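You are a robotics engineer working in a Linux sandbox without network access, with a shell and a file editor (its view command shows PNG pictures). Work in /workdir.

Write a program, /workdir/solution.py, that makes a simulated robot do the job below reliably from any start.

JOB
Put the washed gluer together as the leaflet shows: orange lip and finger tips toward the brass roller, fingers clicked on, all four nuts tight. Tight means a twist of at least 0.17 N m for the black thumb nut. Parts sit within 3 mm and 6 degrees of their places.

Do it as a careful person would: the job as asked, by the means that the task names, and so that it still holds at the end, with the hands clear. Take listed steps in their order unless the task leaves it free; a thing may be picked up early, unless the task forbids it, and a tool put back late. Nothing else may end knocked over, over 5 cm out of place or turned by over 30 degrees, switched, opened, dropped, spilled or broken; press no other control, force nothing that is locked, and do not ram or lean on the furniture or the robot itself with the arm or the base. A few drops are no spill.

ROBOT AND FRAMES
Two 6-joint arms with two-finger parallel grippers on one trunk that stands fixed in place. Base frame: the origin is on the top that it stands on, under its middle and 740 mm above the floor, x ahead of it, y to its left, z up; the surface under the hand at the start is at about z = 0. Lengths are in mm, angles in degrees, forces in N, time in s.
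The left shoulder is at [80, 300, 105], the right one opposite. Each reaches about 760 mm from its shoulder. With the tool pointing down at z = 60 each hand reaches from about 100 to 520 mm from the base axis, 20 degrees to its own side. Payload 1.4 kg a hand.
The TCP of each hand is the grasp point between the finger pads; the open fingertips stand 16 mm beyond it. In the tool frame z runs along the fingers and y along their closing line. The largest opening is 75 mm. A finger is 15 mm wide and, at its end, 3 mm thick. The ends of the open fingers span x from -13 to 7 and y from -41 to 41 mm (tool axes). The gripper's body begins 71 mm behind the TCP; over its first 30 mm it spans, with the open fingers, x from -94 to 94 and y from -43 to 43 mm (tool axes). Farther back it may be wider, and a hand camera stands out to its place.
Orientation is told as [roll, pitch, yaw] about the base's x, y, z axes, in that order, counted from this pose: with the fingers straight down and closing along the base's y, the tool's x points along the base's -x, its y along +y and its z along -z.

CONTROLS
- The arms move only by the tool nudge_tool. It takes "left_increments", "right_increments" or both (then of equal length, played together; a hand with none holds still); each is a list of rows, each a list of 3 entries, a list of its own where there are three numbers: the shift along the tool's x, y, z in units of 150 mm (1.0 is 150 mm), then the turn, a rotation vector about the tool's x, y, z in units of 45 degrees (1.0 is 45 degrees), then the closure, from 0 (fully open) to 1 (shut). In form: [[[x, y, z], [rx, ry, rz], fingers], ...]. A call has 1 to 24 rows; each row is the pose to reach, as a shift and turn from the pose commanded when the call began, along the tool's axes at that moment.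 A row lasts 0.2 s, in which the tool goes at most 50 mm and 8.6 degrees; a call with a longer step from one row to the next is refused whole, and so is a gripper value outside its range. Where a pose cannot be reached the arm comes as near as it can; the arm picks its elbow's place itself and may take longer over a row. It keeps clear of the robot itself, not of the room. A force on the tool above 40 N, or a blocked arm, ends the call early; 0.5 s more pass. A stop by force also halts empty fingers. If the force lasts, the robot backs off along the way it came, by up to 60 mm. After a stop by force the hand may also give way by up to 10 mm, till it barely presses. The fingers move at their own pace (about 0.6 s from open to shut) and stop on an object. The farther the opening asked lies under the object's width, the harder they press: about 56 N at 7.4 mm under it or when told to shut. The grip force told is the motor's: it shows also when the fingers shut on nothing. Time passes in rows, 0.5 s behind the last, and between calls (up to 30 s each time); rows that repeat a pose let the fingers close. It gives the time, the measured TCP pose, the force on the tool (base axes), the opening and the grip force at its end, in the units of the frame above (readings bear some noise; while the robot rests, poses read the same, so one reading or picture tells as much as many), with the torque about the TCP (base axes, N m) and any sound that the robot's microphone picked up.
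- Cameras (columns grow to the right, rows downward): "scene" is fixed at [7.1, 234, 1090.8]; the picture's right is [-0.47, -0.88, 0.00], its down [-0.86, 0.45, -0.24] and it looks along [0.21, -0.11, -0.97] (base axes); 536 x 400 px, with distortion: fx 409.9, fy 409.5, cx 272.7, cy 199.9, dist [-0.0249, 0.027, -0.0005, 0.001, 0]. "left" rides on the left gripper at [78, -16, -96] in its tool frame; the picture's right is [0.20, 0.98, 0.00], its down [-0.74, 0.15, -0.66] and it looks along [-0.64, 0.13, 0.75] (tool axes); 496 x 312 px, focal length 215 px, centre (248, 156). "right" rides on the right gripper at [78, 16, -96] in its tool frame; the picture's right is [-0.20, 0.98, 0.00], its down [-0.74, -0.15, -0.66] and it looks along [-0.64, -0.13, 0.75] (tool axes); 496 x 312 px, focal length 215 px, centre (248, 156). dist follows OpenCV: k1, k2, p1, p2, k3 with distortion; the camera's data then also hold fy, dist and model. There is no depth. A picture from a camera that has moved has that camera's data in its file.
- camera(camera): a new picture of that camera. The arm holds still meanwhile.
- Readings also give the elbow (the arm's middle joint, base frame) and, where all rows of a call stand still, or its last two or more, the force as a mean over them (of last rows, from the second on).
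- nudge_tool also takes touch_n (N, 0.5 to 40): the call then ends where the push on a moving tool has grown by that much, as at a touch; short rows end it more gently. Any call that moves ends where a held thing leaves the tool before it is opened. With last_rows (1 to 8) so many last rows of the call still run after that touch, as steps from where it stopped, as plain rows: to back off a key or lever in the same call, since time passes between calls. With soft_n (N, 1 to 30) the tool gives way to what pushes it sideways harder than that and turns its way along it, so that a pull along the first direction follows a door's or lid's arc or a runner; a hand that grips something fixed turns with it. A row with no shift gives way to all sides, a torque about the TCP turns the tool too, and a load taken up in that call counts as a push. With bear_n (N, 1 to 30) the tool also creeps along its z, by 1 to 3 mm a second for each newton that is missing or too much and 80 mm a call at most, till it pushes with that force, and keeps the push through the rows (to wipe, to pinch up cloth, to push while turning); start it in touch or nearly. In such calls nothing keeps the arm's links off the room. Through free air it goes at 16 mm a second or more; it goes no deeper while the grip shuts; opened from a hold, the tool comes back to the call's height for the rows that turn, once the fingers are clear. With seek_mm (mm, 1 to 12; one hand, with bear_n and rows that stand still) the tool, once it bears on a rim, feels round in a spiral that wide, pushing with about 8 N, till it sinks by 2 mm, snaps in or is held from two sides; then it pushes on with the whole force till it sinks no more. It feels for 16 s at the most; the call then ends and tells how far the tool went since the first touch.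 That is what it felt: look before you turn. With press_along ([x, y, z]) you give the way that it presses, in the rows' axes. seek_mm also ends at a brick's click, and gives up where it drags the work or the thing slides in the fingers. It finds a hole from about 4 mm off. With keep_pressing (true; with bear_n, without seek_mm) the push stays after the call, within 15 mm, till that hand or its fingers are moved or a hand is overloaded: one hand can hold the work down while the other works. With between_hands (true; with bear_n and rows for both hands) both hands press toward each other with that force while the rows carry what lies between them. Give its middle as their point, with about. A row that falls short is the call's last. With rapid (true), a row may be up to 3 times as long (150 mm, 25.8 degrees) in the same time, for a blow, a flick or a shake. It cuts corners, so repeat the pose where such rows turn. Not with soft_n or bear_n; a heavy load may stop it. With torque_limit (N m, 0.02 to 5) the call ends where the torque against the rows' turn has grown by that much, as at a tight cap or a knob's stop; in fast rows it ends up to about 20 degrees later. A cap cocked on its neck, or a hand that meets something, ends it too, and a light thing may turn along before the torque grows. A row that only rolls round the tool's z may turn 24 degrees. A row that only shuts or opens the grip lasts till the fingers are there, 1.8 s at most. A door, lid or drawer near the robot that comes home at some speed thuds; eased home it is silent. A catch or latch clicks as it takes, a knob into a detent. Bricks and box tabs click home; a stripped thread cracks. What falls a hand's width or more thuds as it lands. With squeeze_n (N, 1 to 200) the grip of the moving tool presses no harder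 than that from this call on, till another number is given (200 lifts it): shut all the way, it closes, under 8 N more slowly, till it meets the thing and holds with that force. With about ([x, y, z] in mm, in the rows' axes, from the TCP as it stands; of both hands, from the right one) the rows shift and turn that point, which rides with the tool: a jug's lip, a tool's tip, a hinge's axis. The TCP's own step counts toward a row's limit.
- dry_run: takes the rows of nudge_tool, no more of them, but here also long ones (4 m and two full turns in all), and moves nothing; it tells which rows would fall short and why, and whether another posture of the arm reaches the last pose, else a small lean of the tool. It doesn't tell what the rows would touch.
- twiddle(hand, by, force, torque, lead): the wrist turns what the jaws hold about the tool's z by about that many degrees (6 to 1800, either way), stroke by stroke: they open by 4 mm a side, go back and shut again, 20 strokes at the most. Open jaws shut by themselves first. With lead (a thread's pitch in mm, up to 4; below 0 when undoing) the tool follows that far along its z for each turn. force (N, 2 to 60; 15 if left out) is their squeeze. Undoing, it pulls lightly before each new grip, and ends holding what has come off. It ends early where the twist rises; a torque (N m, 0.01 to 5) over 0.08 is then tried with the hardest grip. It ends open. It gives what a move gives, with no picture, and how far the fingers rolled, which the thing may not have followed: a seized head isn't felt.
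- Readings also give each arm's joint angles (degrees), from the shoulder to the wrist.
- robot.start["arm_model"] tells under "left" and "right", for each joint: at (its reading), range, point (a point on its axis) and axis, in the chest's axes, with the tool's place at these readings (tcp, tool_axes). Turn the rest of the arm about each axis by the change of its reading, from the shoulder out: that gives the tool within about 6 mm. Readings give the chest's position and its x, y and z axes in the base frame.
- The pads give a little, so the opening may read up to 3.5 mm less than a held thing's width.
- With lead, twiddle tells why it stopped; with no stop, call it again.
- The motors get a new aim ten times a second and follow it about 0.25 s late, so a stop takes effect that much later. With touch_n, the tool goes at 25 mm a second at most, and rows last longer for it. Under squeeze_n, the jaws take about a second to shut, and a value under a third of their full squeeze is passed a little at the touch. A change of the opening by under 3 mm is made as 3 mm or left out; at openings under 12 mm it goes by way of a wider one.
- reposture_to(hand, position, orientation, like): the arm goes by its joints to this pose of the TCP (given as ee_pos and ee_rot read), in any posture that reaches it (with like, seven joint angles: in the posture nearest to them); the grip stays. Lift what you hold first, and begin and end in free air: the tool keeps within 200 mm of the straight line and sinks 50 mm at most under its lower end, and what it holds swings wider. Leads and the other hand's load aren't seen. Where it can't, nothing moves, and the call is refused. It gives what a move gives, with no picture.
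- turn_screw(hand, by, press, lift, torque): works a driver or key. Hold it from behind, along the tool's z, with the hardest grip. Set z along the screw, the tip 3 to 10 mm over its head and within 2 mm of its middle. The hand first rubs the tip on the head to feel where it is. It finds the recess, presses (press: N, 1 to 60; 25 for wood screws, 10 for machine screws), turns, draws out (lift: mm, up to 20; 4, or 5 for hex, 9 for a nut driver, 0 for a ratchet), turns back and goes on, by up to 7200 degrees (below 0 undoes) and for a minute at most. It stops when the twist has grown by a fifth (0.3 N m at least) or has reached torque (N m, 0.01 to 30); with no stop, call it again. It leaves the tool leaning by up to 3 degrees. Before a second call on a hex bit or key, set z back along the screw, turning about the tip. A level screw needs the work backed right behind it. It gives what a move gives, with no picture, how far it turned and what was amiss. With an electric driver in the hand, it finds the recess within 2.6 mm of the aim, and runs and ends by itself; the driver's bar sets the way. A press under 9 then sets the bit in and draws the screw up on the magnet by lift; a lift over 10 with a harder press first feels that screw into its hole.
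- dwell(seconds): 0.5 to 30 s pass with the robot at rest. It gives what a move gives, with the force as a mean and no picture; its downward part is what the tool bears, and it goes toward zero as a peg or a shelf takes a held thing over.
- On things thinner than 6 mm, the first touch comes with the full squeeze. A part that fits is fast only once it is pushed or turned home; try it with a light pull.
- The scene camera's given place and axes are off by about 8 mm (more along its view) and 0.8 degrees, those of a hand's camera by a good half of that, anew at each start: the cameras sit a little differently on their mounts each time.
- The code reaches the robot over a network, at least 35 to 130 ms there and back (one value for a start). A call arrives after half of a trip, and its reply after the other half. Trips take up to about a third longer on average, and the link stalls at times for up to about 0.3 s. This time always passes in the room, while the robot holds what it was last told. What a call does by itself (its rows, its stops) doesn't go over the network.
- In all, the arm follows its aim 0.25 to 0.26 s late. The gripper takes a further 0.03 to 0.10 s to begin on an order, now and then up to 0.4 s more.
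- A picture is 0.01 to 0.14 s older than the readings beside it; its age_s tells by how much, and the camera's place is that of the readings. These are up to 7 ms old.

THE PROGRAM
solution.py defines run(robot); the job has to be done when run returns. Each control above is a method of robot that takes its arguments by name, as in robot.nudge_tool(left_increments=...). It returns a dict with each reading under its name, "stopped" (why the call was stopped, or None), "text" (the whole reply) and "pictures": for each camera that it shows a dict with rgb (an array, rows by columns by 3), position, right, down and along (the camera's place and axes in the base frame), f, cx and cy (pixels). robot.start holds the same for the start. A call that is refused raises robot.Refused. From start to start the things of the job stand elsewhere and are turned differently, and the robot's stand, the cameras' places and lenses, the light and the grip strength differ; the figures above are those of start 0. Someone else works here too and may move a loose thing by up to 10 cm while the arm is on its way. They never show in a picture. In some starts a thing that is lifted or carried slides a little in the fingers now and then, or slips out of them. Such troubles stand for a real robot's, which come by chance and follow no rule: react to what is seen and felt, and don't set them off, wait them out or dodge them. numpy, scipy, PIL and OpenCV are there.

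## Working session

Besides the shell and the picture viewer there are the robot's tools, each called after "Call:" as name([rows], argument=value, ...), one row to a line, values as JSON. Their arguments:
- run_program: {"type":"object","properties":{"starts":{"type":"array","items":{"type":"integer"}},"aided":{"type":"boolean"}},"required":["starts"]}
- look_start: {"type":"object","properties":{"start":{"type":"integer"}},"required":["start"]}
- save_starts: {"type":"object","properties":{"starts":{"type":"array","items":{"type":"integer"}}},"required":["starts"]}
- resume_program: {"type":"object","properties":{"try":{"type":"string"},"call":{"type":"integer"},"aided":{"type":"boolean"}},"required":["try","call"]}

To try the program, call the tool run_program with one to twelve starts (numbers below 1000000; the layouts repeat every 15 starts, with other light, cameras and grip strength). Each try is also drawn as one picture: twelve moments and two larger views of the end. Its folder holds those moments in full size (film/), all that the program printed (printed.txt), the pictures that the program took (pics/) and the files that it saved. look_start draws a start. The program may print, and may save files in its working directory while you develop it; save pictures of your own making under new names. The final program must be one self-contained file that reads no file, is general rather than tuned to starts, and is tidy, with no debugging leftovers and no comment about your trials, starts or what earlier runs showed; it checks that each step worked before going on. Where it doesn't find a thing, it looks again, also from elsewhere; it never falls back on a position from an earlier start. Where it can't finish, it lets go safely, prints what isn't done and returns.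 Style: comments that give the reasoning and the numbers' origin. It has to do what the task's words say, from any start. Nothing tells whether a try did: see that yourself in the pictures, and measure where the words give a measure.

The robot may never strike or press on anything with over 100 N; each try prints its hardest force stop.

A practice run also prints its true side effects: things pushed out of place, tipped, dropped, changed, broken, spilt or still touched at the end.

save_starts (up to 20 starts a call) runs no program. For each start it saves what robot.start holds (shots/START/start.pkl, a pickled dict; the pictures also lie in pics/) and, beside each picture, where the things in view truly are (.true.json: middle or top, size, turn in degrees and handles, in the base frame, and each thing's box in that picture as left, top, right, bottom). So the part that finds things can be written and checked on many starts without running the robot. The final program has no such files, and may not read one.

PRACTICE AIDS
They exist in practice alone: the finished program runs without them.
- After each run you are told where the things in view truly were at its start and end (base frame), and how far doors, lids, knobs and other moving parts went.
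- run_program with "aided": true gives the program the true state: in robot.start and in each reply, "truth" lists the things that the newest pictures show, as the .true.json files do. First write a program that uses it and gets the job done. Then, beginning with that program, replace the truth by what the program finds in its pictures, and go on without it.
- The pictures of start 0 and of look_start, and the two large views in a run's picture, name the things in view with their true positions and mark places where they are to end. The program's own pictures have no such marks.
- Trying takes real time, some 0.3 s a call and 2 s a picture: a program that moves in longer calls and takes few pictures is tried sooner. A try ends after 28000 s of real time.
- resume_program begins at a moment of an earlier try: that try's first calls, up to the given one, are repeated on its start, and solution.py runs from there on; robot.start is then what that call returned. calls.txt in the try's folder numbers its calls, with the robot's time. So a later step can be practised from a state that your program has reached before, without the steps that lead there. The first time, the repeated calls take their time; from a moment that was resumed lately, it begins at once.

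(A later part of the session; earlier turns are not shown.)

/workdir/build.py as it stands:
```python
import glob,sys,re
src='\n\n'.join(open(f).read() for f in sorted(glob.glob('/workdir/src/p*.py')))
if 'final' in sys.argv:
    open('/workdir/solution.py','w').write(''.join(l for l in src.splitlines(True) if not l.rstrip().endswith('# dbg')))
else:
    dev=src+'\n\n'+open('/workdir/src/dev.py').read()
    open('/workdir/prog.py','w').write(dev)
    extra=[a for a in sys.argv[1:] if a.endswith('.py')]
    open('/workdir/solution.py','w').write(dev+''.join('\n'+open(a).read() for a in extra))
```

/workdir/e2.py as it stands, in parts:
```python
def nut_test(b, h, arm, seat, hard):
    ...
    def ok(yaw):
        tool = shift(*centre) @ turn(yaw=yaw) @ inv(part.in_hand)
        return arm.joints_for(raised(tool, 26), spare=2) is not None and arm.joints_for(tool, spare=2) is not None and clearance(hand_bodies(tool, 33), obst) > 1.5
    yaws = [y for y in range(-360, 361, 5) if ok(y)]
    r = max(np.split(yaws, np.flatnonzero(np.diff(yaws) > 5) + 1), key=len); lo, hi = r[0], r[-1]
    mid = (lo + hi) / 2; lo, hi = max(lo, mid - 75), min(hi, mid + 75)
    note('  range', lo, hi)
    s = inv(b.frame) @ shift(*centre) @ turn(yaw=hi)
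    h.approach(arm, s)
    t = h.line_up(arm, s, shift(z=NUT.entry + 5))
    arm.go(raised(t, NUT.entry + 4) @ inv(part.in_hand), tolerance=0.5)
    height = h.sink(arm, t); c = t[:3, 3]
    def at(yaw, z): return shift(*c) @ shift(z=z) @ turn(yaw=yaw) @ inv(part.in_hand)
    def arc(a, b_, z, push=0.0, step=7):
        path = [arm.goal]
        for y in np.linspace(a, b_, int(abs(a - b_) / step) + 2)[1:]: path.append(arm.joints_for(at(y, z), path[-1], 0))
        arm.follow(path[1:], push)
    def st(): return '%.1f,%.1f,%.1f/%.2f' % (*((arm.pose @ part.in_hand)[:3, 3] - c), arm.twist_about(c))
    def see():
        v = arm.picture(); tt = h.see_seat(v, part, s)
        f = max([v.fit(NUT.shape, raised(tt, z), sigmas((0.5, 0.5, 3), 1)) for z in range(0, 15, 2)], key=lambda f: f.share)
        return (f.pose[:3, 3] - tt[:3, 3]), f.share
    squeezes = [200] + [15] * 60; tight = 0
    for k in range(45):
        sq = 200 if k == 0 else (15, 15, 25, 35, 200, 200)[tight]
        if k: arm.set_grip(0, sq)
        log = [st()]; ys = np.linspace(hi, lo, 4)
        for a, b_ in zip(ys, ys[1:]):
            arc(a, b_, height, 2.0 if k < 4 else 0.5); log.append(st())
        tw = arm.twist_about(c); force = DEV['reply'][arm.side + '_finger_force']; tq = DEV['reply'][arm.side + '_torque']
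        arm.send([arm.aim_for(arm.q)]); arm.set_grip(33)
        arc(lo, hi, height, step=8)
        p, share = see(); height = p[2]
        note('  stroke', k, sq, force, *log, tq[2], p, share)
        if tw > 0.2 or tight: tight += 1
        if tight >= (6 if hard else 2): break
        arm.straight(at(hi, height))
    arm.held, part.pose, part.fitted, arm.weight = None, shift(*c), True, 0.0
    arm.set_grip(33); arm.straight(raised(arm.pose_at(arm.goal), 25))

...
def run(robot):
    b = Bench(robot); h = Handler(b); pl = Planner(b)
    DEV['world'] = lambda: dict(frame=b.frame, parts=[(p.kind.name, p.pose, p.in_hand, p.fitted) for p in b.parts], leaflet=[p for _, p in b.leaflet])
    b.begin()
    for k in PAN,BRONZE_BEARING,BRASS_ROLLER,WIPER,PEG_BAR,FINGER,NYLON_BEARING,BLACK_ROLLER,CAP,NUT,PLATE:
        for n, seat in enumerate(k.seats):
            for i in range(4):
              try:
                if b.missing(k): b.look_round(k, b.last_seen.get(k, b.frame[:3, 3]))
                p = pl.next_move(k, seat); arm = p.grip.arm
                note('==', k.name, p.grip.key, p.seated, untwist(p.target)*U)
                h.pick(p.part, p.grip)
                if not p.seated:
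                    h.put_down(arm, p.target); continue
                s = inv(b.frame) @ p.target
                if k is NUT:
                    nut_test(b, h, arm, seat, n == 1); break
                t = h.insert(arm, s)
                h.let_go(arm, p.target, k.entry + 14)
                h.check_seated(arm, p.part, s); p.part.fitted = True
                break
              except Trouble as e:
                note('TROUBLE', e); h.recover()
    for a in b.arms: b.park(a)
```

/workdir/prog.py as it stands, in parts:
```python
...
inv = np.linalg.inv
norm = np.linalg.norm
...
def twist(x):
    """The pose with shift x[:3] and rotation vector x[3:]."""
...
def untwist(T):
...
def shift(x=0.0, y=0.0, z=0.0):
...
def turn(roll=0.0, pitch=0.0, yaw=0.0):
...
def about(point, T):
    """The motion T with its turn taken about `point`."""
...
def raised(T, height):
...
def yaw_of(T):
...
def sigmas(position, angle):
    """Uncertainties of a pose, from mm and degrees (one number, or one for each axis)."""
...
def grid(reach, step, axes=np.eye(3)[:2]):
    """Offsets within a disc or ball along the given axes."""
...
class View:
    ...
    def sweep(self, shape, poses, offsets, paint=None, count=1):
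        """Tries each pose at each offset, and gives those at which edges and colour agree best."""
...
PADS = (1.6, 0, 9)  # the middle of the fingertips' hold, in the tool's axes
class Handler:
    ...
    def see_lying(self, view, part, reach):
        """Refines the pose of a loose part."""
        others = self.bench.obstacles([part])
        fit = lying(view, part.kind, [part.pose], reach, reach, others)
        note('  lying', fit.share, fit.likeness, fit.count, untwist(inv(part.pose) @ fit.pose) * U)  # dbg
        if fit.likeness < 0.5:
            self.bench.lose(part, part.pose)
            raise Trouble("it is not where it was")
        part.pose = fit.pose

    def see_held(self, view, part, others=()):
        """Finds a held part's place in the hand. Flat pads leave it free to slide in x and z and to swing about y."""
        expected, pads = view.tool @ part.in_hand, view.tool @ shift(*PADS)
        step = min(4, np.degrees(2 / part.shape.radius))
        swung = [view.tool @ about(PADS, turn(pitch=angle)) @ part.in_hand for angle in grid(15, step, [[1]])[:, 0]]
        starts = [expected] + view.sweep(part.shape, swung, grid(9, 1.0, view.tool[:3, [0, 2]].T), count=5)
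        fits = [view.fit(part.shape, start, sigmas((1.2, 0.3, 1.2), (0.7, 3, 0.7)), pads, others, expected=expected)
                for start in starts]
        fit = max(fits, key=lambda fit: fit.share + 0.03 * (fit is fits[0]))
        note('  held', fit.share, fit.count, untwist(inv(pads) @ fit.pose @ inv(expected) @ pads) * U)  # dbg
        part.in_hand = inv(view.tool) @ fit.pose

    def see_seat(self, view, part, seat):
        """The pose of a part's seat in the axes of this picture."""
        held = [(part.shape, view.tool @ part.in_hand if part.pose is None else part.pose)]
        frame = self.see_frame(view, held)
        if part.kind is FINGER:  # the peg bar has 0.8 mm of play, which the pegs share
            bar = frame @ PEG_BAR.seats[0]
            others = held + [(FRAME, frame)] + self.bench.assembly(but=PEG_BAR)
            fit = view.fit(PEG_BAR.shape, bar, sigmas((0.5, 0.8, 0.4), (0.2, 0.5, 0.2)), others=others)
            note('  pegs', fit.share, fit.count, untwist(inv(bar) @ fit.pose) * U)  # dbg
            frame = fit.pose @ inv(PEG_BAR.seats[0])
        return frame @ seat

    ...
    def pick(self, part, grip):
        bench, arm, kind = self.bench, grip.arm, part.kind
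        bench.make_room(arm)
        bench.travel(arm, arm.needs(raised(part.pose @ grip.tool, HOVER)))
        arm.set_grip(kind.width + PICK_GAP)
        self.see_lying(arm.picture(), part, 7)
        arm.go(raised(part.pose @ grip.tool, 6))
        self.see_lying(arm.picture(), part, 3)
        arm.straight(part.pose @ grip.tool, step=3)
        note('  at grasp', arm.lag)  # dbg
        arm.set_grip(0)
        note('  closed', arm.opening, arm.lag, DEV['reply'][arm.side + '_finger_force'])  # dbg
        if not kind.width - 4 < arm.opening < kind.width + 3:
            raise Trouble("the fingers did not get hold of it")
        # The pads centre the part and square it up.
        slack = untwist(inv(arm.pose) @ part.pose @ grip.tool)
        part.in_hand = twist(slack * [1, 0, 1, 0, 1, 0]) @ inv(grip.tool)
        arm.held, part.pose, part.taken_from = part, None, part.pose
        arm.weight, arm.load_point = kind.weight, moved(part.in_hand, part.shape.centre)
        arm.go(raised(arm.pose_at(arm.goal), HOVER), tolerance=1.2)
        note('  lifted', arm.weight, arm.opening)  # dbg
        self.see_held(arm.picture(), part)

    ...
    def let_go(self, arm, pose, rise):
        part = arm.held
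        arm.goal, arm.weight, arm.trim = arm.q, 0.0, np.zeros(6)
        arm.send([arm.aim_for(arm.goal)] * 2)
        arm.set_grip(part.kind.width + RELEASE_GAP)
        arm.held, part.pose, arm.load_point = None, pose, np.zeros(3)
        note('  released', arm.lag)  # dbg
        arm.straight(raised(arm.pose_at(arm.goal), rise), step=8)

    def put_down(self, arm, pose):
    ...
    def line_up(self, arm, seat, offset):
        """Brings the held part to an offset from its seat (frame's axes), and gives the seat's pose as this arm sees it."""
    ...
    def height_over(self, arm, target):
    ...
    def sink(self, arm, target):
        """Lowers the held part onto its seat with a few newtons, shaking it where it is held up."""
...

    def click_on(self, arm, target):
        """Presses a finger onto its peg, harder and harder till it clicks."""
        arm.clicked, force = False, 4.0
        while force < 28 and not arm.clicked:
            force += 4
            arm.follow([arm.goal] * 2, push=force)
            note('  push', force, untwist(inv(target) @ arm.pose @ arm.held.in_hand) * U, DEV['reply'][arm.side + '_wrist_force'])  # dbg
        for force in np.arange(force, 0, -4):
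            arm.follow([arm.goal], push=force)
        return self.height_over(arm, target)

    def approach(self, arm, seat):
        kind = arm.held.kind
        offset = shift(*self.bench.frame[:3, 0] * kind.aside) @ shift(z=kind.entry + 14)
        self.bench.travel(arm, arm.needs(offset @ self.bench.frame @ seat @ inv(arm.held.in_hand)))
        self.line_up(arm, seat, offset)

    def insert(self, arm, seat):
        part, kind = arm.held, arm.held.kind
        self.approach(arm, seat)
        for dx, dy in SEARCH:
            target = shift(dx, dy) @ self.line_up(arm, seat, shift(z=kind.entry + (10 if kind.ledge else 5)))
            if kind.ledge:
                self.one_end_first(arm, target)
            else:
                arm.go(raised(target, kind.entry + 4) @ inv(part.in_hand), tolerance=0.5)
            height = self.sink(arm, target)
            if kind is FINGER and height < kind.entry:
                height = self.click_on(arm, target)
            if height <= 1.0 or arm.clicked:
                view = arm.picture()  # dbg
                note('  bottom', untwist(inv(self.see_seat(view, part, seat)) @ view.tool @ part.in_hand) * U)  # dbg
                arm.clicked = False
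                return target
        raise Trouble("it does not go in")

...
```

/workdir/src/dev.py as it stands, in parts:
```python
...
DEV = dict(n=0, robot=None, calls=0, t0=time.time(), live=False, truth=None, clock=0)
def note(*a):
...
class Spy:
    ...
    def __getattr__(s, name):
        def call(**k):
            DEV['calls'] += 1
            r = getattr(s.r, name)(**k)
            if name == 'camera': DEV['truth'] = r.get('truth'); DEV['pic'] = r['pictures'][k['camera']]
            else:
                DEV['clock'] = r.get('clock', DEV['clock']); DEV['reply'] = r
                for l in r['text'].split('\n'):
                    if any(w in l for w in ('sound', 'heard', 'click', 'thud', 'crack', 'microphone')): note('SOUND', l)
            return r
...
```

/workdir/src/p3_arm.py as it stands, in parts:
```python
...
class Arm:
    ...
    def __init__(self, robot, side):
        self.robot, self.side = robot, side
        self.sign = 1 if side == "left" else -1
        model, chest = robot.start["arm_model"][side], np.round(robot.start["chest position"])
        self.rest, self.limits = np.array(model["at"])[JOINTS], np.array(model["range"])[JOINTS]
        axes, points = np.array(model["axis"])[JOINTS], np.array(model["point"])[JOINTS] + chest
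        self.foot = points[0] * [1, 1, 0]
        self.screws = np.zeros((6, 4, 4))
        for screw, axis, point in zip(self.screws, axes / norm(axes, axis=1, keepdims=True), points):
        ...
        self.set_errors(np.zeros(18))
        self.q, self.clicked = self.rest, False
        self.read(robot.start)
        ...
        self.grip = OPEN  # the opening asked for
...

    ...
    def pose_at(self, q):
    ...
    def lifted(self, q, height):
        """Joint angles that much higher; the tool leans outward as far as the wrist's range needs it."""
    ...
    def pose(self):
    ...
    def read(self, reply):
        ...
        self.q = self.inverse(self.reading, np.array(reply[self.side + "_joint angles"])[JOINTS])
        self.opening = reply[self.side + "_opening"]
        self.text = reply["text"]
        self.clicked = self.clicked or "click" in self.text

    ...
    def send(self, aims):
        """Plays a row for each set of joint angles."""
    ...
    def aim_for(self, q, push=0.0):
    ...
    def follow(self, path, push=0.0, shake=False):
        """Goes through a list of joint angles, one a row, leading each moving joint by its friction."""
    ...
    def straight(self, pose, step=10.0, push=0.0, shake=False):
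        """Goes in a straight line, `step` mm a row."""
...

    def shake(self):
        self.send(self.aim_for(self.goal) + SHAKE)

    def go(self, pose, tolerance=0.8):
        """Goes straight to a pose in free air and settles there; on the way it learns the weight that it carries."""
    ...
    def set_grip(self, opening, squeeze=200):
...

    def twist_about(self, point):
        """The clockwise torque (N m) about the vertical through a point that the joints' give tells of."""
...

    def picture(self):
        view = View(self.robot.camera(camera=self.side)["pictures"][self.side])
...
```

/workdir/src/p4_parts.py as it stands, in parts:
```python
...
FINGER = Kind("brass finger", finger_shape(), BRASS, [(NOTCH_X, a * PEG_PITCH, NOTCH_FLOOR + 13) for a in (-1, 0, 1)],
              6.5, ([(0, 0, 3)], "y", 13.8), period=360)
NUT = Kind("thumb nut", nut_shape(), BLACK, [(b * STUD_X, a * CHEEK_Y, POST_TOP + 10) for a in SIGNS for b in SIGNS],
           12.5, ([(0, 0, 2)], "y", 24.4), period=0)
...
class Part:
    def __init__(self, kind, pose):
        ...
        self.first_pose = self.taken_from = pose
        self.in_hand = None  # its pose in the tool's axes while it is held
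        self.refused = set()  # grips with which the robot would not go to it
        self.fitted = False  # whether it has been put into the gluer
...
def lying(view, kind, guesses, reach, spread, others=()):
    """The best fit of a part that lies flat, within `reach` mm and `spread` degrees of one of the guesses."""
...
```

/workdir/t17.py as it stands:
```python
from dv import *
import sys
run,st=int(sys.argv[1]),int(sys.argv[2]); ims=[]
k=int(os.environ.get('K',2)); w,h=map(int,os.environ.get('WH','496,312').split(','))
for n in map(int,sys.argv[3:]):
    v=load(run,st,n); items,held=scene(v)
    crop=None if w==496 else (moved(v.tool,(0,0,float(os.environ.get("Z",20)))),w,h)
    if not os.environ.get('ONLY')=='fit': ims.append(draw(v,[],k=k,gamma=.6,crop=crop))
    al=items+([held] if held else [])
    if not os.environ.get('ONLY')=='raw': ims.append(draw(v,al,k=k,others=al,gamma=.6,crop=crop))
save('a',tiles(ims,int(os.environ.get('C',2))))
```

View /workdir/v/a.png

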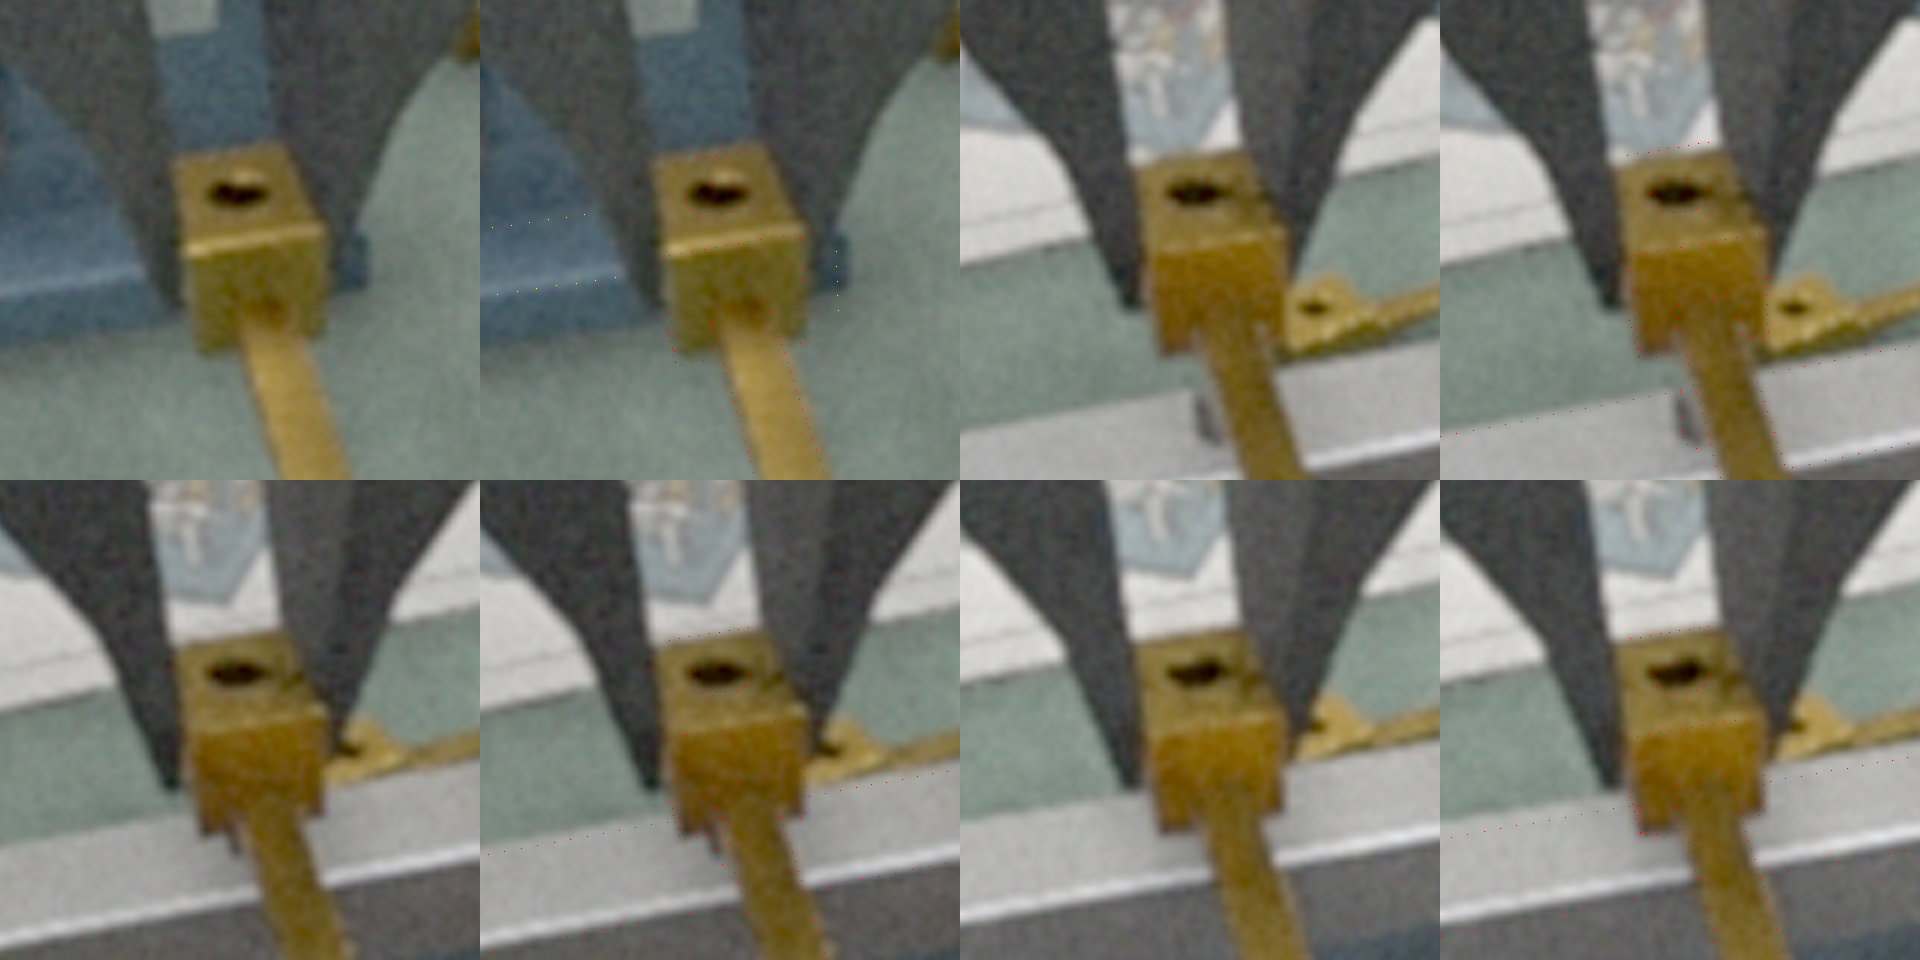

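```bash
cd /workdir && export OMP_NUM_THREADS=1 OPENBLAS_NUM_THREADS=1 && python3 - <<'EOF'
p='src/p7_handling.py'; s=open(p).read()
a=s.index('    def see_held'); b=s.index('    def see_seat')
s=s[:a]+'''    def see_held(self, view, part):
        """Finds a held part's place in the hand. Flat pads leave it free to slide in x and z and to swing about y."""
        expected = view.tool @ part.grasped
        sight = view.tool @ shift(*PADS) @ turn(pitch=-35)  # its z is the camera's line of sight
        # Blur changes a small part's size by 1 to 3 %, so its distance is trusted to the grasp, not to the picture.
        still = view.fit(part.shape, view.tool @ part.in_hand, sigmas((1, 0.3, 0.2), (0.5, 1, 0.5)), sight, expected=expected)
        step = min(4, np.degrees(2 / part.shape.radius))
        swung = [view.tool @ about(PADS, turn(pitch=angle)) @ part.grasped for angle in grid(15, step, [[1]])[:, 0]]
        starts = view.sweep(part.shape, swung, grid(9, 1.0, view.tool[:3, [0, 2]].T), count=5)
        slid = max((view.fit(part.shape, start, sigmas((3, 0.3, 1.5), (0.7, 4, 0.7)), sight, expected=expected)
                    for start in starts), key=lambda fit: fit.share)
        fit = slid if slid.share > still.share + 0.1 else still
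        note('  held', 'SLID' if fit is slid else '', '%.0f/%.0f' % (100 * still.share, 100 * slid.share), untwist(inv(sight) @ fit.pose @ inv(expected) @ sight) * U)  # dbg
        part.in_hand = inv(view.tool) @ fit.pose
        if fit is slid:
            part.grasped = part.in_hand

'''+s[b:]
s=s.replace("part.in_hand = twist(slack","part.in_hand = part.grasped = twist(slack")
s=s.replace('''        arm.straight(raised(arm.pose_at(arm.goal), rise), step=8)
''','''        arm.rise(rise)
''')
s=s.replace('''        fit = lying(view, part.kind, [part.pose], reach, reach, others)''','''        rest = min(part.kind.rests, key=lambda z: abs(z - part.pose[2, 3]))
        fit = lying(view, part.kind, [shift(*part.pose[:2, 3], rest) @ turn(yaw=yaw_of(part.pose))], reach, reach, others)''')
s=s.replace('''            if kind is FINGER and height < kind.entry:
                height = self.click_on(arm, target)
            if height <= 1.0 or arm.clicked:
                view = arm.picture()  # dbg
                note('  bottom', untwist(inv(self.see_seat(view, part, seat)) @ view.tool @ part.in_hand) * U)  # dbg
                arm.clicked = False
                return target
''','''            if kind is FINGER:
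                if height > 3.5:
                    height = self.feel_along(arm, target, height)
                if height < 4 and self.click_on(arm, target):
                    return target
            elif height <= depth:
                return target
''')
s=s.replace("def insert(self, arm, seat):","def insert(self, arm, seat, depth=1.5):")
a=s.index('    def click_on'); b=s.index('    def approach')
s=s[:a]+'''    def feel_along(self, arm, target, height):
        """Slides a part that stands on its peg to and fro along the line of sight, where its place is least sure."""
        along = arm.pose[:3, 0] * [1, 1, 0]
        log = []  # dbg
        for reach in (4, -5, 6, 0):
            arm.straight(shift(*along / norm(along) * reach) @ raised(target, height) @ inv(arm.held.in_hand), step=1, push=1.5)
            log.append('%.1f,%.1f,%.1f' % tuple(untwist(inv(target) @ arm.pose @ arm.held.in_hand)[:3]))  # dbg
            if self.height_over(arm, target) < height - 2:
                break
        note('  feel', *log)  # dbg
        return self.sink(arm, target)

    def click_on(self, arm, target):
        """Presses a finger onto its peg, harder and harder till it snaps. Gives whether it did."""
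        arm.snapped, force = False, 4.0
        while force < 30 and not arm.snapped:
            force += 3
            arm.follow([arm.goal] * 2, push=force)
        note('  push', force, arm.snapped, untwist(inv(target) @ arm.pose @ arm.held.in_hand) * U)  # dbg
        for force in np.arange(force, 0, -4):
            arm.follow([arm.goal], push=force)
        return arm.snapped

'''+s[b:]
open(p,'w').write(s)

p='src/p3_arm.py'; s=open(p).read()
s=s.replace('self.clicked = self.clicked or "click" in self.text','self.snapped = self.snapped or "snap" in self.text or "click" in self.text').replace('self.q, self.clicked','self.q, self.snapped')
a=s.index('    def twist_about'); b=s.index('    def picture')
s=s[:a]+s[b:]
s=s.replace('''        self.opening = reply[self.side + "_opening"]
''','''        self.opening, self.torque = reply[self.side + "_opening"], reply[self.side + "_torque"][2]
''')
s=s.replace('''    def shake(self):''','''    def rise(self, height):
        path = [self.lifted(self.goal, z) for z in np.linspace(0, height, int(height / 8) + 2)[1:]]
        self.follow([self.goal] + [q for q in path if q is not None])

    def shake(self):''')
open(p,'w').write(s)
p='src/p4_parts.py'; s=open(p).read()
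s=s.replace('''        self.in_hand = None  # its pose in the tool's axes while it is held
''','''        self.in_hand = self.grasped = None  # its pose in the tool's axes while it is held, and before any wobble
''')
open(p,'w').write(s)

p='e2.py'; s=open(p).read()
s=s.replace('''    h.approach(arm, s)
    t = h.line_up(arm, s, shift(z=NUT.entry + 5))
    arm.go(raised(t, NUT.entry + 4) @ inv(part.in_hand), tolerance=0.5)
    height = h.sink(arm, t); c = t[:3, 3]
''','''    t = h.insert(arm, s, 8.5); height = h.height_over(arm, t); c = t[:3, 3]
''')
a=s.index('    def st():'); b=s.index('    def see')
s=s[:a]+s[b:]
a=s.index('    squeezes'); b=s.index('    arm.held, part.pose')
s=s[:a]+'''    tight = 0; hs = []; sqs = (15, 25, 35, 200, 200, 200) if hard else (15, 25, 35)
    for k in range(45):
        sq = 200 if k == 0 else sqs[tight]
        if k: arm.set_grip(0, sq)
        log = []; ys = np.linspace(hi, lo, 4) if not tight else [hi, hi - 2, hi - 4, hi - 6, hi - 9, hi - 15, hi - 30, hi - 60]
        for a, b_ in zip(ys, ys[1:]):
            arc(a, b_, height, 2.0 if k < 2 else 0.5); log.append('%.0f' % (100 * arm.torque))
        force = DEV['reply'][arm.side + '_finger_force']
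        arm.send([arm.aim_for(arm.q)]); arm.set_grip(33)
        arc(ys[-1], hi, height, step=8)
        p, share = see(); height = p[2]; hs.append(height)
        note('  stroke', k, sq, '%.0fN' % force, *log, 'h', '%d' % (100 * p[2]), '%d' % (100 * share))
        if tight or (k > 3 and height < 2 and hs[-3] - height < 0.25): tight += 1
        if tight >= len(sqs): break
        arm.straight(at(hi, height))
'''+s[b:]
s=s.replace("arm.straight(raised(arm.pose_at(arm.goal), 25))","arm.rise(25)")
s=s.replace("for i in range(4)","for i in range(5)")
open(p,'w').write(s)
p='src/dev.py'; s=open(p).read()
s=s.replace("'microphone')): note","'microphone')) and 'snap' not in l: note")
open(p,'w').write(s)
EOF
python3 build.py e2.py && python3 -c "import solution"
```

```text
(no output)
```

Call:
run_program(starts=[19,15,21,23])

```text
start 19: the program ran to its end; ended at 2902 s after 1830 calls; force stops 0; side effects: none; picture: runs/019_start19/film.png
truly, at the start (base frame, mm): nylon bearing middle [379.0, -282.0, 16.0], turned -79.0 degrees; red cheek cap middle [294.0, 482.0, 5.0], turned -75.0 degrees; bronze bearing middle [211.0, 504.0, 15.0], turned -67.0 degrees; nylon bearing middle [485.0, -356.0, 16.0], turned -68.0 degrees; red cheek cap middle [283.0, -390.0, 5.0], turned -108.0 degrees; steel glue pan middle [213.0, 280.0, 12.0], turned -98.0 degrees; brass glue roller middle [324.0, 315.0, 25.0], turned -90.0 degrees; black rubber roller middle [396.0, 315.0, 25.0], turned -90.0 degrees; orange wiper bar middle [291.0, -208.0, 8.0], turned -91.0 degrees; peg bar middle [453.0, -208.0, 11.0], turned -92.0 degrees; steel feed plate middle [106.0, -103.0, 7.0], turned -85.0 degrees; black thumb nut middle [166.0, 96.0, 7.0], turned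 -105.0 degrees; black thumb nut middle [224.0, 163.0, 7.0], turned -93.0 degrees; black thumb nut middle [186.0, 45.0, 7.0], turned -118.0 degrees; black thumb nut middle [214.0, -57.0, 7.0], turned -74.0 degrees; brass stripper finger middle [476.0, 19.0, 7.0], turned 17.0 degrees
truly, at the end (base frame, mm): bronze bearing middle [355.0, -30.0, 41.0], turned -90.0 degrees; red cheek cap middle [354.0, 150.0, 95.0], turned -90.0 degrees; nylon bearing middle [355.0, -30.0, 72.0], turned -90.0 degrees; red cheek cap middle [355.0, -31.0, 95.0], turned -90.0 degrees; steel glue pan middle [355.0, 61.0, 26.0], turned 90.0 degrees; brass glue roller middle [354.0, 60.0, 46.0], turned 90.0 degrees; black rubber roller middle [354.0, 61.0, 80.0], turned 90.0 degrees; orange wiper bar middle [315.0, 60.0, 49.0], turned -90.0 degrees; peg bar middle [405.0, 59.0, 52.0], turned -90.0 degrees; steel feed plate middle [289.0, 61.0, 70.0], turned -90.0 degrees; black thumb nut middle [327.0, 150.0, 106.0], turned -39.0 degrees; black thumb nut middle [327.0, -30.0, 106.0], turned -78.0 degrees; black thumb nut middle [383.0, 150.0, 106.0], turned -37.0 degrees; black thumb nut middle [383.0, -30.0, 106.0], turned -35.0 degrees; brass stripper finger middle [392.0, 103.0, 64.0], turned -90.0 degrees; brass stripper finger middle [392.0, 60.0, 64.0], turned -90.0 degrees

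start 15: the program ran to its end; ended at 2815 s after 1750 calls; force stops 0; side effects: none; picture: runs/019_start15/film.png
truly, at the start (base frame, mm): bronze bearing middle [223.0, 408.0, 15.0], turned -103.0 degrees; nylon bearing middle [336.0, -325.0, 16.0], turned -104.0 degrees; red cheek cap middle [367.0, 482.0, 5.0], turned -88.0 degrees; bronze bearing middle [199.0, 487.0, 15.0], turned -83.0 degrees; nylon bearing middle [526.0, -299.0, 16.0], turned -58.0 degrees; red cheek cap middle [270.0, -393.0, 5.0], turned -69.0 degrees; steel glue pan middle [192.0, 301.0, 12.0], turned -95.0 degrees; brass glue roller middle [324.0, 315.0, 25.0], turned -90.0 degrees; black rubber roller middle [396.0, 315.0, 25.0], turned -90.0 degrees; orange wiper bar middle [311.0, -193.0, 8.0], turned -90.0 degrees; peg bar middle [363.0, -190.0, 11.0], turned -90.0 degrees; steel feed plate middle [227.0, -197.0, 17.0], turned -98.0 degrees; black thumb nut middle [143.0, 44.0, 7.0], turned -118.0 degrees; black thumb nut middle [211.0, 172.0, 7.0], turned -89.0 degrees; black thumb nut middle [189.0, 125.0, 7.0], turned -77.0 degrees; black thumb nut middle [180.0, -55.0, 7.0], turned -85.0 degrees
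truly, at the end (base frame, mm): bronze bearing middle [355.0, -30.0, 41.0], turned -90.0 degrees; nylon bearing middle [355.0, 150.0, 72.0], turned 90.0 degrees; red cheek cap middle [355.0, 151.0, 95.0], turned -90.0 degrees; bronze bearing middle [355.0, 150.0, 41.0], turned -90.0 degrees; nylon bearing middle [355.0, -30.0, 72.0], turned -90.0 degrees; red cheek cap middle [354.0, -30.0, 95.0], turned -90.0 degrees; steel glue pan middle [355.0, 61.0, 26.0], turned 90.0 degrees; brass glue roller middle [354.0, 61.0, 46.0], turned 90.0 degrees; black rubber roller middle [354.0, 60.0, 80.0], turned 90.0 degrees; orange wiper bar middle [316.0, 60.0, 49.0], turned -90.0 degrees; peg bar middle [405.0, 60.0, 52.0], turned -90.0 degrees; steel feed plate middle [289.0, 60.0, 70.0], turned -90.0 degrees; black thumb nut middle [383.0, 150.0, 106.0], turned 8.0 degrees; black thumb nut middle [327.0, -30.0, 106.0], turned -57.0 degrees; black thumb nut middle [327.0, 150.0, 106.0], turned -16.0 degrees; black thumb nut middle [383.0, -30.0, 106.0], turned -28.0 degrees

start 21: the program ran to its end; ended at 87 s after 82 calls; force stops 0; side effects: none; picture: runs/019_start21/film.png
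truly, at the start (base frame, mm): nylon bearing middle [235.0, -351.0, 16.0], turned -98.0 degrees; red cheek cap middle [428.0, 461.0, 5.0], turned -113.0 degrees; bronze bearing middle [128.0, 450.0, 15.0], turned -110.0 degrees; nylon bearing middle [478.0, -227.0, 16.0], turned -64.0 degrees; red cheek cap middle [337.0, -398.0, 5.0], turned -76.0 degrees; steel glue pan middle [178.0, 269.0, 12.0], turned -94.0 degrees; brass glue roller middle [324.0, 315.0, 25.0], turned -90.0 degrees; black rubber roller middle [396.0, 315.0, 25.0], turned -90.0 degrees; orange wiper bar middle [277.0, -195.0, 8.0], turned -95.0 degrees; peg bar middle [352.0, -207.0, 11.0], turned -84.0 degrees; steel feed plate middle [98.0, -108.0, 7.0], turned -93.0 degrees; black thumb nut middle [258.0, 235.0, 7.0], turned -98.0 degrees; black thumb nut middle [167.0, 3.0, 7.0], turned -84.0 degrees; black thumb nut middle [222.0, 107.0, 7.0], turned -93.0 degrees; black thumb nut middle [146.0, 58.0, 7.0], turned -80.0 degrees; brass stripper finger middle [475.0, -103.0, 7.0], turned -14.0 degrees
truly, at the end (base frame, mm): bronze bearing middle [227.0, 400.0, 15.0], turned -100.0 degrees; nylon bearing middle [235.0, -351.0, 16.0], turned -98.0 degrees; bronze bearing middle [128.0, 450.0, 15.0], turned -110.0 degrees; nylon bearing middle [478.0, -227.0, 16.0], turned -64.0 degrees; red cheek cap middle [337.0, -398.0, 5.0], turned -76.0 degrees; steel glue pan middle [178.0, 269.0, 12.0], turned -94.0 degrees; brass glue roller middle [324.0, 315.0, 25.0], turned -90.0 degrees; black rubber roller middle [396.0, 315.0, 25.0], turned -90.0 degrees; orange wiper bar middle [277.0, -195.0, 8.0], turned -95.0 degrees; peg bar middle [352.0, -207.0, 11.0], turned -84.0 degrees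; steel feed plate middle [98.0, -108.0, 7.0], turned -93.0 degrees; black thumb nut middle [258.0, 235.0, 7.0], turned -98.0 degrees; black thumb nut middle [167.0, 3.0, 7.0], turned -84.0 degrees; black thumb nut middle [222.0, 107.0, 7.0], turned -93.0 degrees; black thumb nut middle [146.0, 58.0, 7.0], turned -80.0 degrees; brass stripper finger middle [475.0, -103.0, 7.0], turned -14.0 degrees
CRASH <run_path>.Trouble: the frame was not found

start 23: the program ran to its end; ended at 709 s after 423 calls; force stops 2, the hardest at 62 N; side effects: gluer comb is still touched; picture: runs/019_start23/film.png
truly, at the start (base frame, mm): bronze bearing middle [184.0, 416.0, 15.0], turned -67.0 degrees; nylon bearing middle [279.0, -364.0, 16.0], turned -104.0 degrees; red cheek cap middle [304.0, 494.0, 5.0], turned -105.0 degrees; bronze bearing middle [261.0, 399.0, 15.0], turned -73.0 degrees; nylon bearing middle [425.0, -308.0, 16.0], turned -92.0 degrees; red cheek cap middle [161.0, -344.0, 5.0], turned -122.0 degrees; steel glue pan middle [203.0, 287.0, 12.0], turned -87.0 degrees; brass glue roller middle [324.0, 315.0, 25.0], turned -90.0 degrees; black rubber roller middle [396.0, 315.0, 25.0], turned -90.0 degrees; orange wiper bar middle [295.0, -178.0, 8.0], turned -100.0 degrees; peg bar middle [366.0, -205.0, 11.0], turned -97.0 degrees; steel feed plate middle [158.0, -146.0, 7.0], turned -81.0 degrees; black thumb nut middle [208.0, 167.0, 7.0], turned -63.0 degrees; black thumb nut middle [195.0, 87.0, 7.0], turned -122.0 degrees; black thumb nut middle [219.0, 38.0, 7.0], turned -89.0 degrees; black thumb nut middle [146.0, 61.0, 7.0], turned -84.0 degrees
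truly, at the end (base frame, mm): bronze bearing middle [354.0, -54.0, 41.0], turned 88.0 degrees; red cheek cap middle [304.0, 494.0, 5.0], turned -105.0 degrees; bronze bearing middle [362.0, 126.0, 41.0], turned -92.0 degrees; nylon bearing middle [425.0, -308.0, 16.0], turned -92.0 degrees; red cheek cap middle [161.0, -344.0, 5.0], turned -122.0 degrees; steel glue pan middle [358.0, 37.0, 26.0], turned 88.0 degrees; brass glue roller middle [358.0, 35.0, 46.0], turned 88.0 degrees; black rubber roller middle [396.0, 315.0, 25.0], turned -90.0 degrees; orange wiper bar middle [319.0, 38.0, 49.0], turned -92.0 degrees; peg bar middle [405.0, 53.0, 83.0], turned -88.0 degrees; steel feed plate middle [158.0, -146.0, 7.0], turned -81.0 degrees; black thumb nut middle [208.0, 167.0, 7.0], turned -63.0 degrees; black thumb nut middle [195.0, 87.0, 7.0], turned -122.0 degrees; black thumb nut middle [219.0, 38.0, 7.0], turned -89.0 degrees; black thumb nut middle [146.0, 61.0, 7.0], turned -84.0 degrees; brass stripper finger middle [439.0, -110.0, 7.0], turned 20.0 degrees
CRASH <run_path>.Trouble: stopped in row 14 (right hand): the force on the tool passed its limit at 62 N (the readings are from after the stop); the commanded pose is now the measured one
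```

```bash
cd /workdir; for s in 19 15; do grep -E '== thumb|stroke|SOUND' runs/019_start$s/notes.txt | sed 's/^\[[0-9]* p[0-9]*\] *//; s/  */ /g; s/stroke //' | awk '/==/{print $4,$9; next} /SOUND/{print;next} NF>9{print}' | cut -c1-80; done; echo; cat runs/019_start21/notes.txt | head -20 | cut -c1-140
```

```text
('left', 7)
16 25 26N 20 30 41 28 39 32 29 h 43 94
17 35 29N 18 17 10 22 57 43 37 h 45 94
('left', 7)
17 25 24N 30 16 30 20 19 26 18 h 36 90
18 35 33N 24 47 30 35 39 13 32 h 31 86
19 200 51N 28 35 46 51 61 55 74 h 36 83
20 200 51N 16 16 20 19 48 57 73 h 38 91
21 200 51N 32 25 14 17 39 62 75 h 42 83
('right', 14)
19 25 21N 7 1 4 32 33 35 32 h 61 85
20 35 27N 13 24 20 17 10 30 8 h 2 78
('left', 14)
('left', 14)
17 25 25N 21 32 27 20 32 1 13 h 24 96
18 35 35N 17 18 30 32 42 32 32 h 36 92
('left', 7)
16 25 26N 10 20 27 41 25 16 30 h -19 91
17 35 32N 4 4 15 22 40 35 39 h 22 93
18 200 56N 17 20 25 6 32 68 26 h 24 86
19 200 56N 26 39 44 22 36 53 24 h 28 90
20 200 57N 22 54 46 53 26 38 10 h 22 90
('right', 14)
18 25 24N 26 17 23 12 13 28 14 h 225 86
19 35 35N 22 32 32 33 39 8 26 h 231 88
('left', 14)
26 25 21N 13 6 8 12 7 8 7 h 48 93
27 35 31N 7 3 7 10 13 10 20 h 61 91

[13 p3] mount left 0.95 [ 0.93 -0.8   1.72  0.16 -0.36  0.17]
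[13 p3] frame left 0.82 1331 
[16 p4] frame left 0.92 1285 [ 0.73  3.49 -0.26  0.5  -0.46  0.46]
[19 p5] frame left 0.91 841 [-0.96 -0.41 -0.65 -0.16  0.15  0.07]
[22 p6] frame left 0.91 947 [ 0.15  0.57 -0.84 -0.01 -0.38 -0.1 ]
[25 p7] frame left 0.87 1257 [ 2.6   1.23  0.85 -0.09 -0.13  0.09]
[28 p8] frame left 0.87 1074 [ 0.37  1.04 -0.39  0.33  0.22 -0.13]
[31 p9] frame left 0.89 1096 [ 0.04  0.23  0.76 -0.17 -0.08  0.22]
[64 p20] mount right 0.95 [-5.61 -1.43  4.38  0.11  0.03  0.47]
[64 p20] frame right 0.59 1137 [24.34  5.4  16.87  3.7   0.4  -1.52]
[73 p24] mount right 0.94 [ 0.05 -0.09 -0.29 -0.05 -0.02  0.  ]
[73 p24] frame right 0.56 1185 [31.12  4.6   6.1   4.51 -4.5  -4.64]
[82 p28] mount right 0.93 [ 0.   -0.08 -0.35 -0.05 -0.   -0.  ]
[82 p28] frame right 0.62 1104 [22.21  3.52 18.34  3.29  0.95 -1.87]
[82 p28] CRASH Traceback (most recent call last):
  File "solution.py", line 1728, in run
    try: f(Spy(robot))
         ~^^^^^^^^^^^^
  File "solution.py", line 1776, in run
    b.begin()
```

```bash
cd /workdir && python3 nn.py 19 23 '.' '== peg' | grep -v ' go ' | cut -c1-150 | head -40
```

```text
== peg bar ('right', (0, 0, 3), 180, 14) True [390.1 57.4 40.8 0. 0. 179.4 ]
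p68 lying 0.8 0.8 244 [-0.9 -2 -0.2 -0.1 0 -0.1]
p69 lying 0.8 0.8 254 [-0.4 1.3 0.2 -0.1 0 -0.5]
p69 at grasp [-1 -0.6 0.8]
p69 closed 15.3 [0.1 -0.1 0.8] 57.9
p69 lifted 1.5 15.3
p70 held 75/80 [0.2 0.2 0 0.1 -0.1 -0.1]
p71 held SLID 39/84 [0.9 0.2 3.5 -0.4 -12.1 -0.1 ]
p71 frame 0.2 230 [1.4 -0.7 -0.2 0 0.1 0]
p71 line up [-1.6 -5.9 0.3 -12.3 0.5 0.7]
[315 p71] TROUBLE the way is out of reach
p72 held 72/78 [-0.1 -0.2 0 0 0.2 0.2]
p72 down [-1.8 0.8 1.3]
p72 released [0.1 -0.5 0.1]
[326 p72] == peg bar ('right', (0, 0, 3), 180, 14) True [390.1 57.4 40.8 0. 0. 179.4 ]
p73 lying 0.8 0.8 240 [-0.1 2.6 0.3 -0.2 -0.1 0. ]
p74 lying 0.8 0.8 256 [0.2 -1.3 -0.1 0.3 0.1 -0.2]
p74 at grasp [-0.2 0.3 0.5]
p74 closed 15.3 [-0.4 0.2 -0.4] 57.9
p74 lifted 1.5 15.3
p75 held 64/73 [-0. 0.1 0.1 -0.1 0 -0.1]
p76 held SLID 42/82 [1 0.2 3.5 -0.4 -11.7 -0.2]
p76 frame 0.2 223 [-0.4 -0.3 0.4 0 0 0.2]
p76 line up [-1.4 -6.2 0.4 -12.2 0.7 0.5]
[344 p76] TROUBLE the way is out of reach
p77 held 73/76 [0 -0.2 0 0 0.1 0.2]
p77 down [-0.1 -0.3 1.7]
p77 released [0 -0.1 0.1 ]
[357 p77] == peg bar ('right', (0, 0, 3), 180, 14) True [390.1 57.4 40.8 0. 0. 179.4 ]
p78 lying 0.8 0.8 241 [0.5 0.8 -0.2 -0.1 0 -0.5]
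p79 lying 0.8 0.8 255 [-0.1 0 0.5 0.1 0 0]
p79 at grasp [0.5 0.6 1.9]
p79 closed 15.3 [0.6 0.3 0.9] 57.7
p79 lifted 1.4 15.3
p80 held 66/72 [0.2 0.3 0 -0.1 -0.1 -0.1]
p81 held SLID 43/83 [0.5 0.1 1.3 -0.3 -10.8 -0.4 ]
p81 frame 0.2 233 [0.5 0.3 0.1 0 -0. -0.1]
p81 line up [-3.6 -7 3.1 -11.6 1.3 0.6]
[376 p81] TROUBLE the way is out of reach
p82 held 73/76 [0 -0.2 0 0 -0.1 0.1]
```

```bash
cd /workdir && python3 nn.py 19 23 '==|frame|TROUBLE|STOP|sink|end f|seated|SOUND|SLID' '== brass r' '== peg' | cut -c1-150; python3 nn.py 19 23 'STOP' | cut -c1-150;  export OMP_NUM_THREADS=1; K=1 C=4 ONLY=fit python3 t17.py 19 23 57 58 59 60 61 62 63 64 65 66 67 71
```

```text
== brass roller ('left', (0, 0, -12), 0, 7) True [340.1 57.9 45.8 0. 0. 179.4 ]
p59 frame 0.9 249 [-0.1 0 -0.6 -0.2 -0.4 0.1]
p60 frame 0.9 241 [-0.1 0.3 -0.8 -0.1 -0.4 0.2]
p60 end first -1 0.1,3.5,13.7,3.8 -0.2,-1.7,10.1,3.5 0.2,-0.9,7.2,0.9 0.4,0.2,6.7,0.5
p60 sink 0.3,0.7,1.4 0.2,0.5,1.3 0,-0.2,-0.7
p61 frame 0.9 273 [0.1 -0.3 -0.3 -0.2 -0.4 0.1]
p61 seated 0.9 218 [0.4 -0.1 -0.1 -0.5 0 0.2]
[264 p61] == wiper bar ('right', (0, 0, 9), 0, 7) True [290.1 58.4 40.8 0. 0. -0.6 ]
p65 frame 0.9 231 [-0.1 0.1 -1.1 0.1 -0.2 0.1]
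p66 frame 0.9 230 [0.1 -0.1 -1.2 0.2 0 0.1]
p66 end first -1 0.7,2.9,15.2,3.3 0.9,-0.1,15.4,3.7 0.2,-0.1,12.7,1.2 -0.5,0.9,11.7,0.7
p66 sink -0.3,1.1,5.2 -0.1,1,0
p67 frame 0.9 280 [0.6 -0.5 0 0.1 0 0.2]
p67 seated 1 171 [0.5 0.9 -1.4 0.3 -1.1 0.1]
p88 STOP right stopped in row 3 (right hand): the force on the tool passed its limit at 43 N (the readings are from after the stop); the commanded pos
p88 STOP right stopped in row 14 (right hand): the force on the tool passed its limit at 62 N (the readings are from after the stop); the commanded po
```

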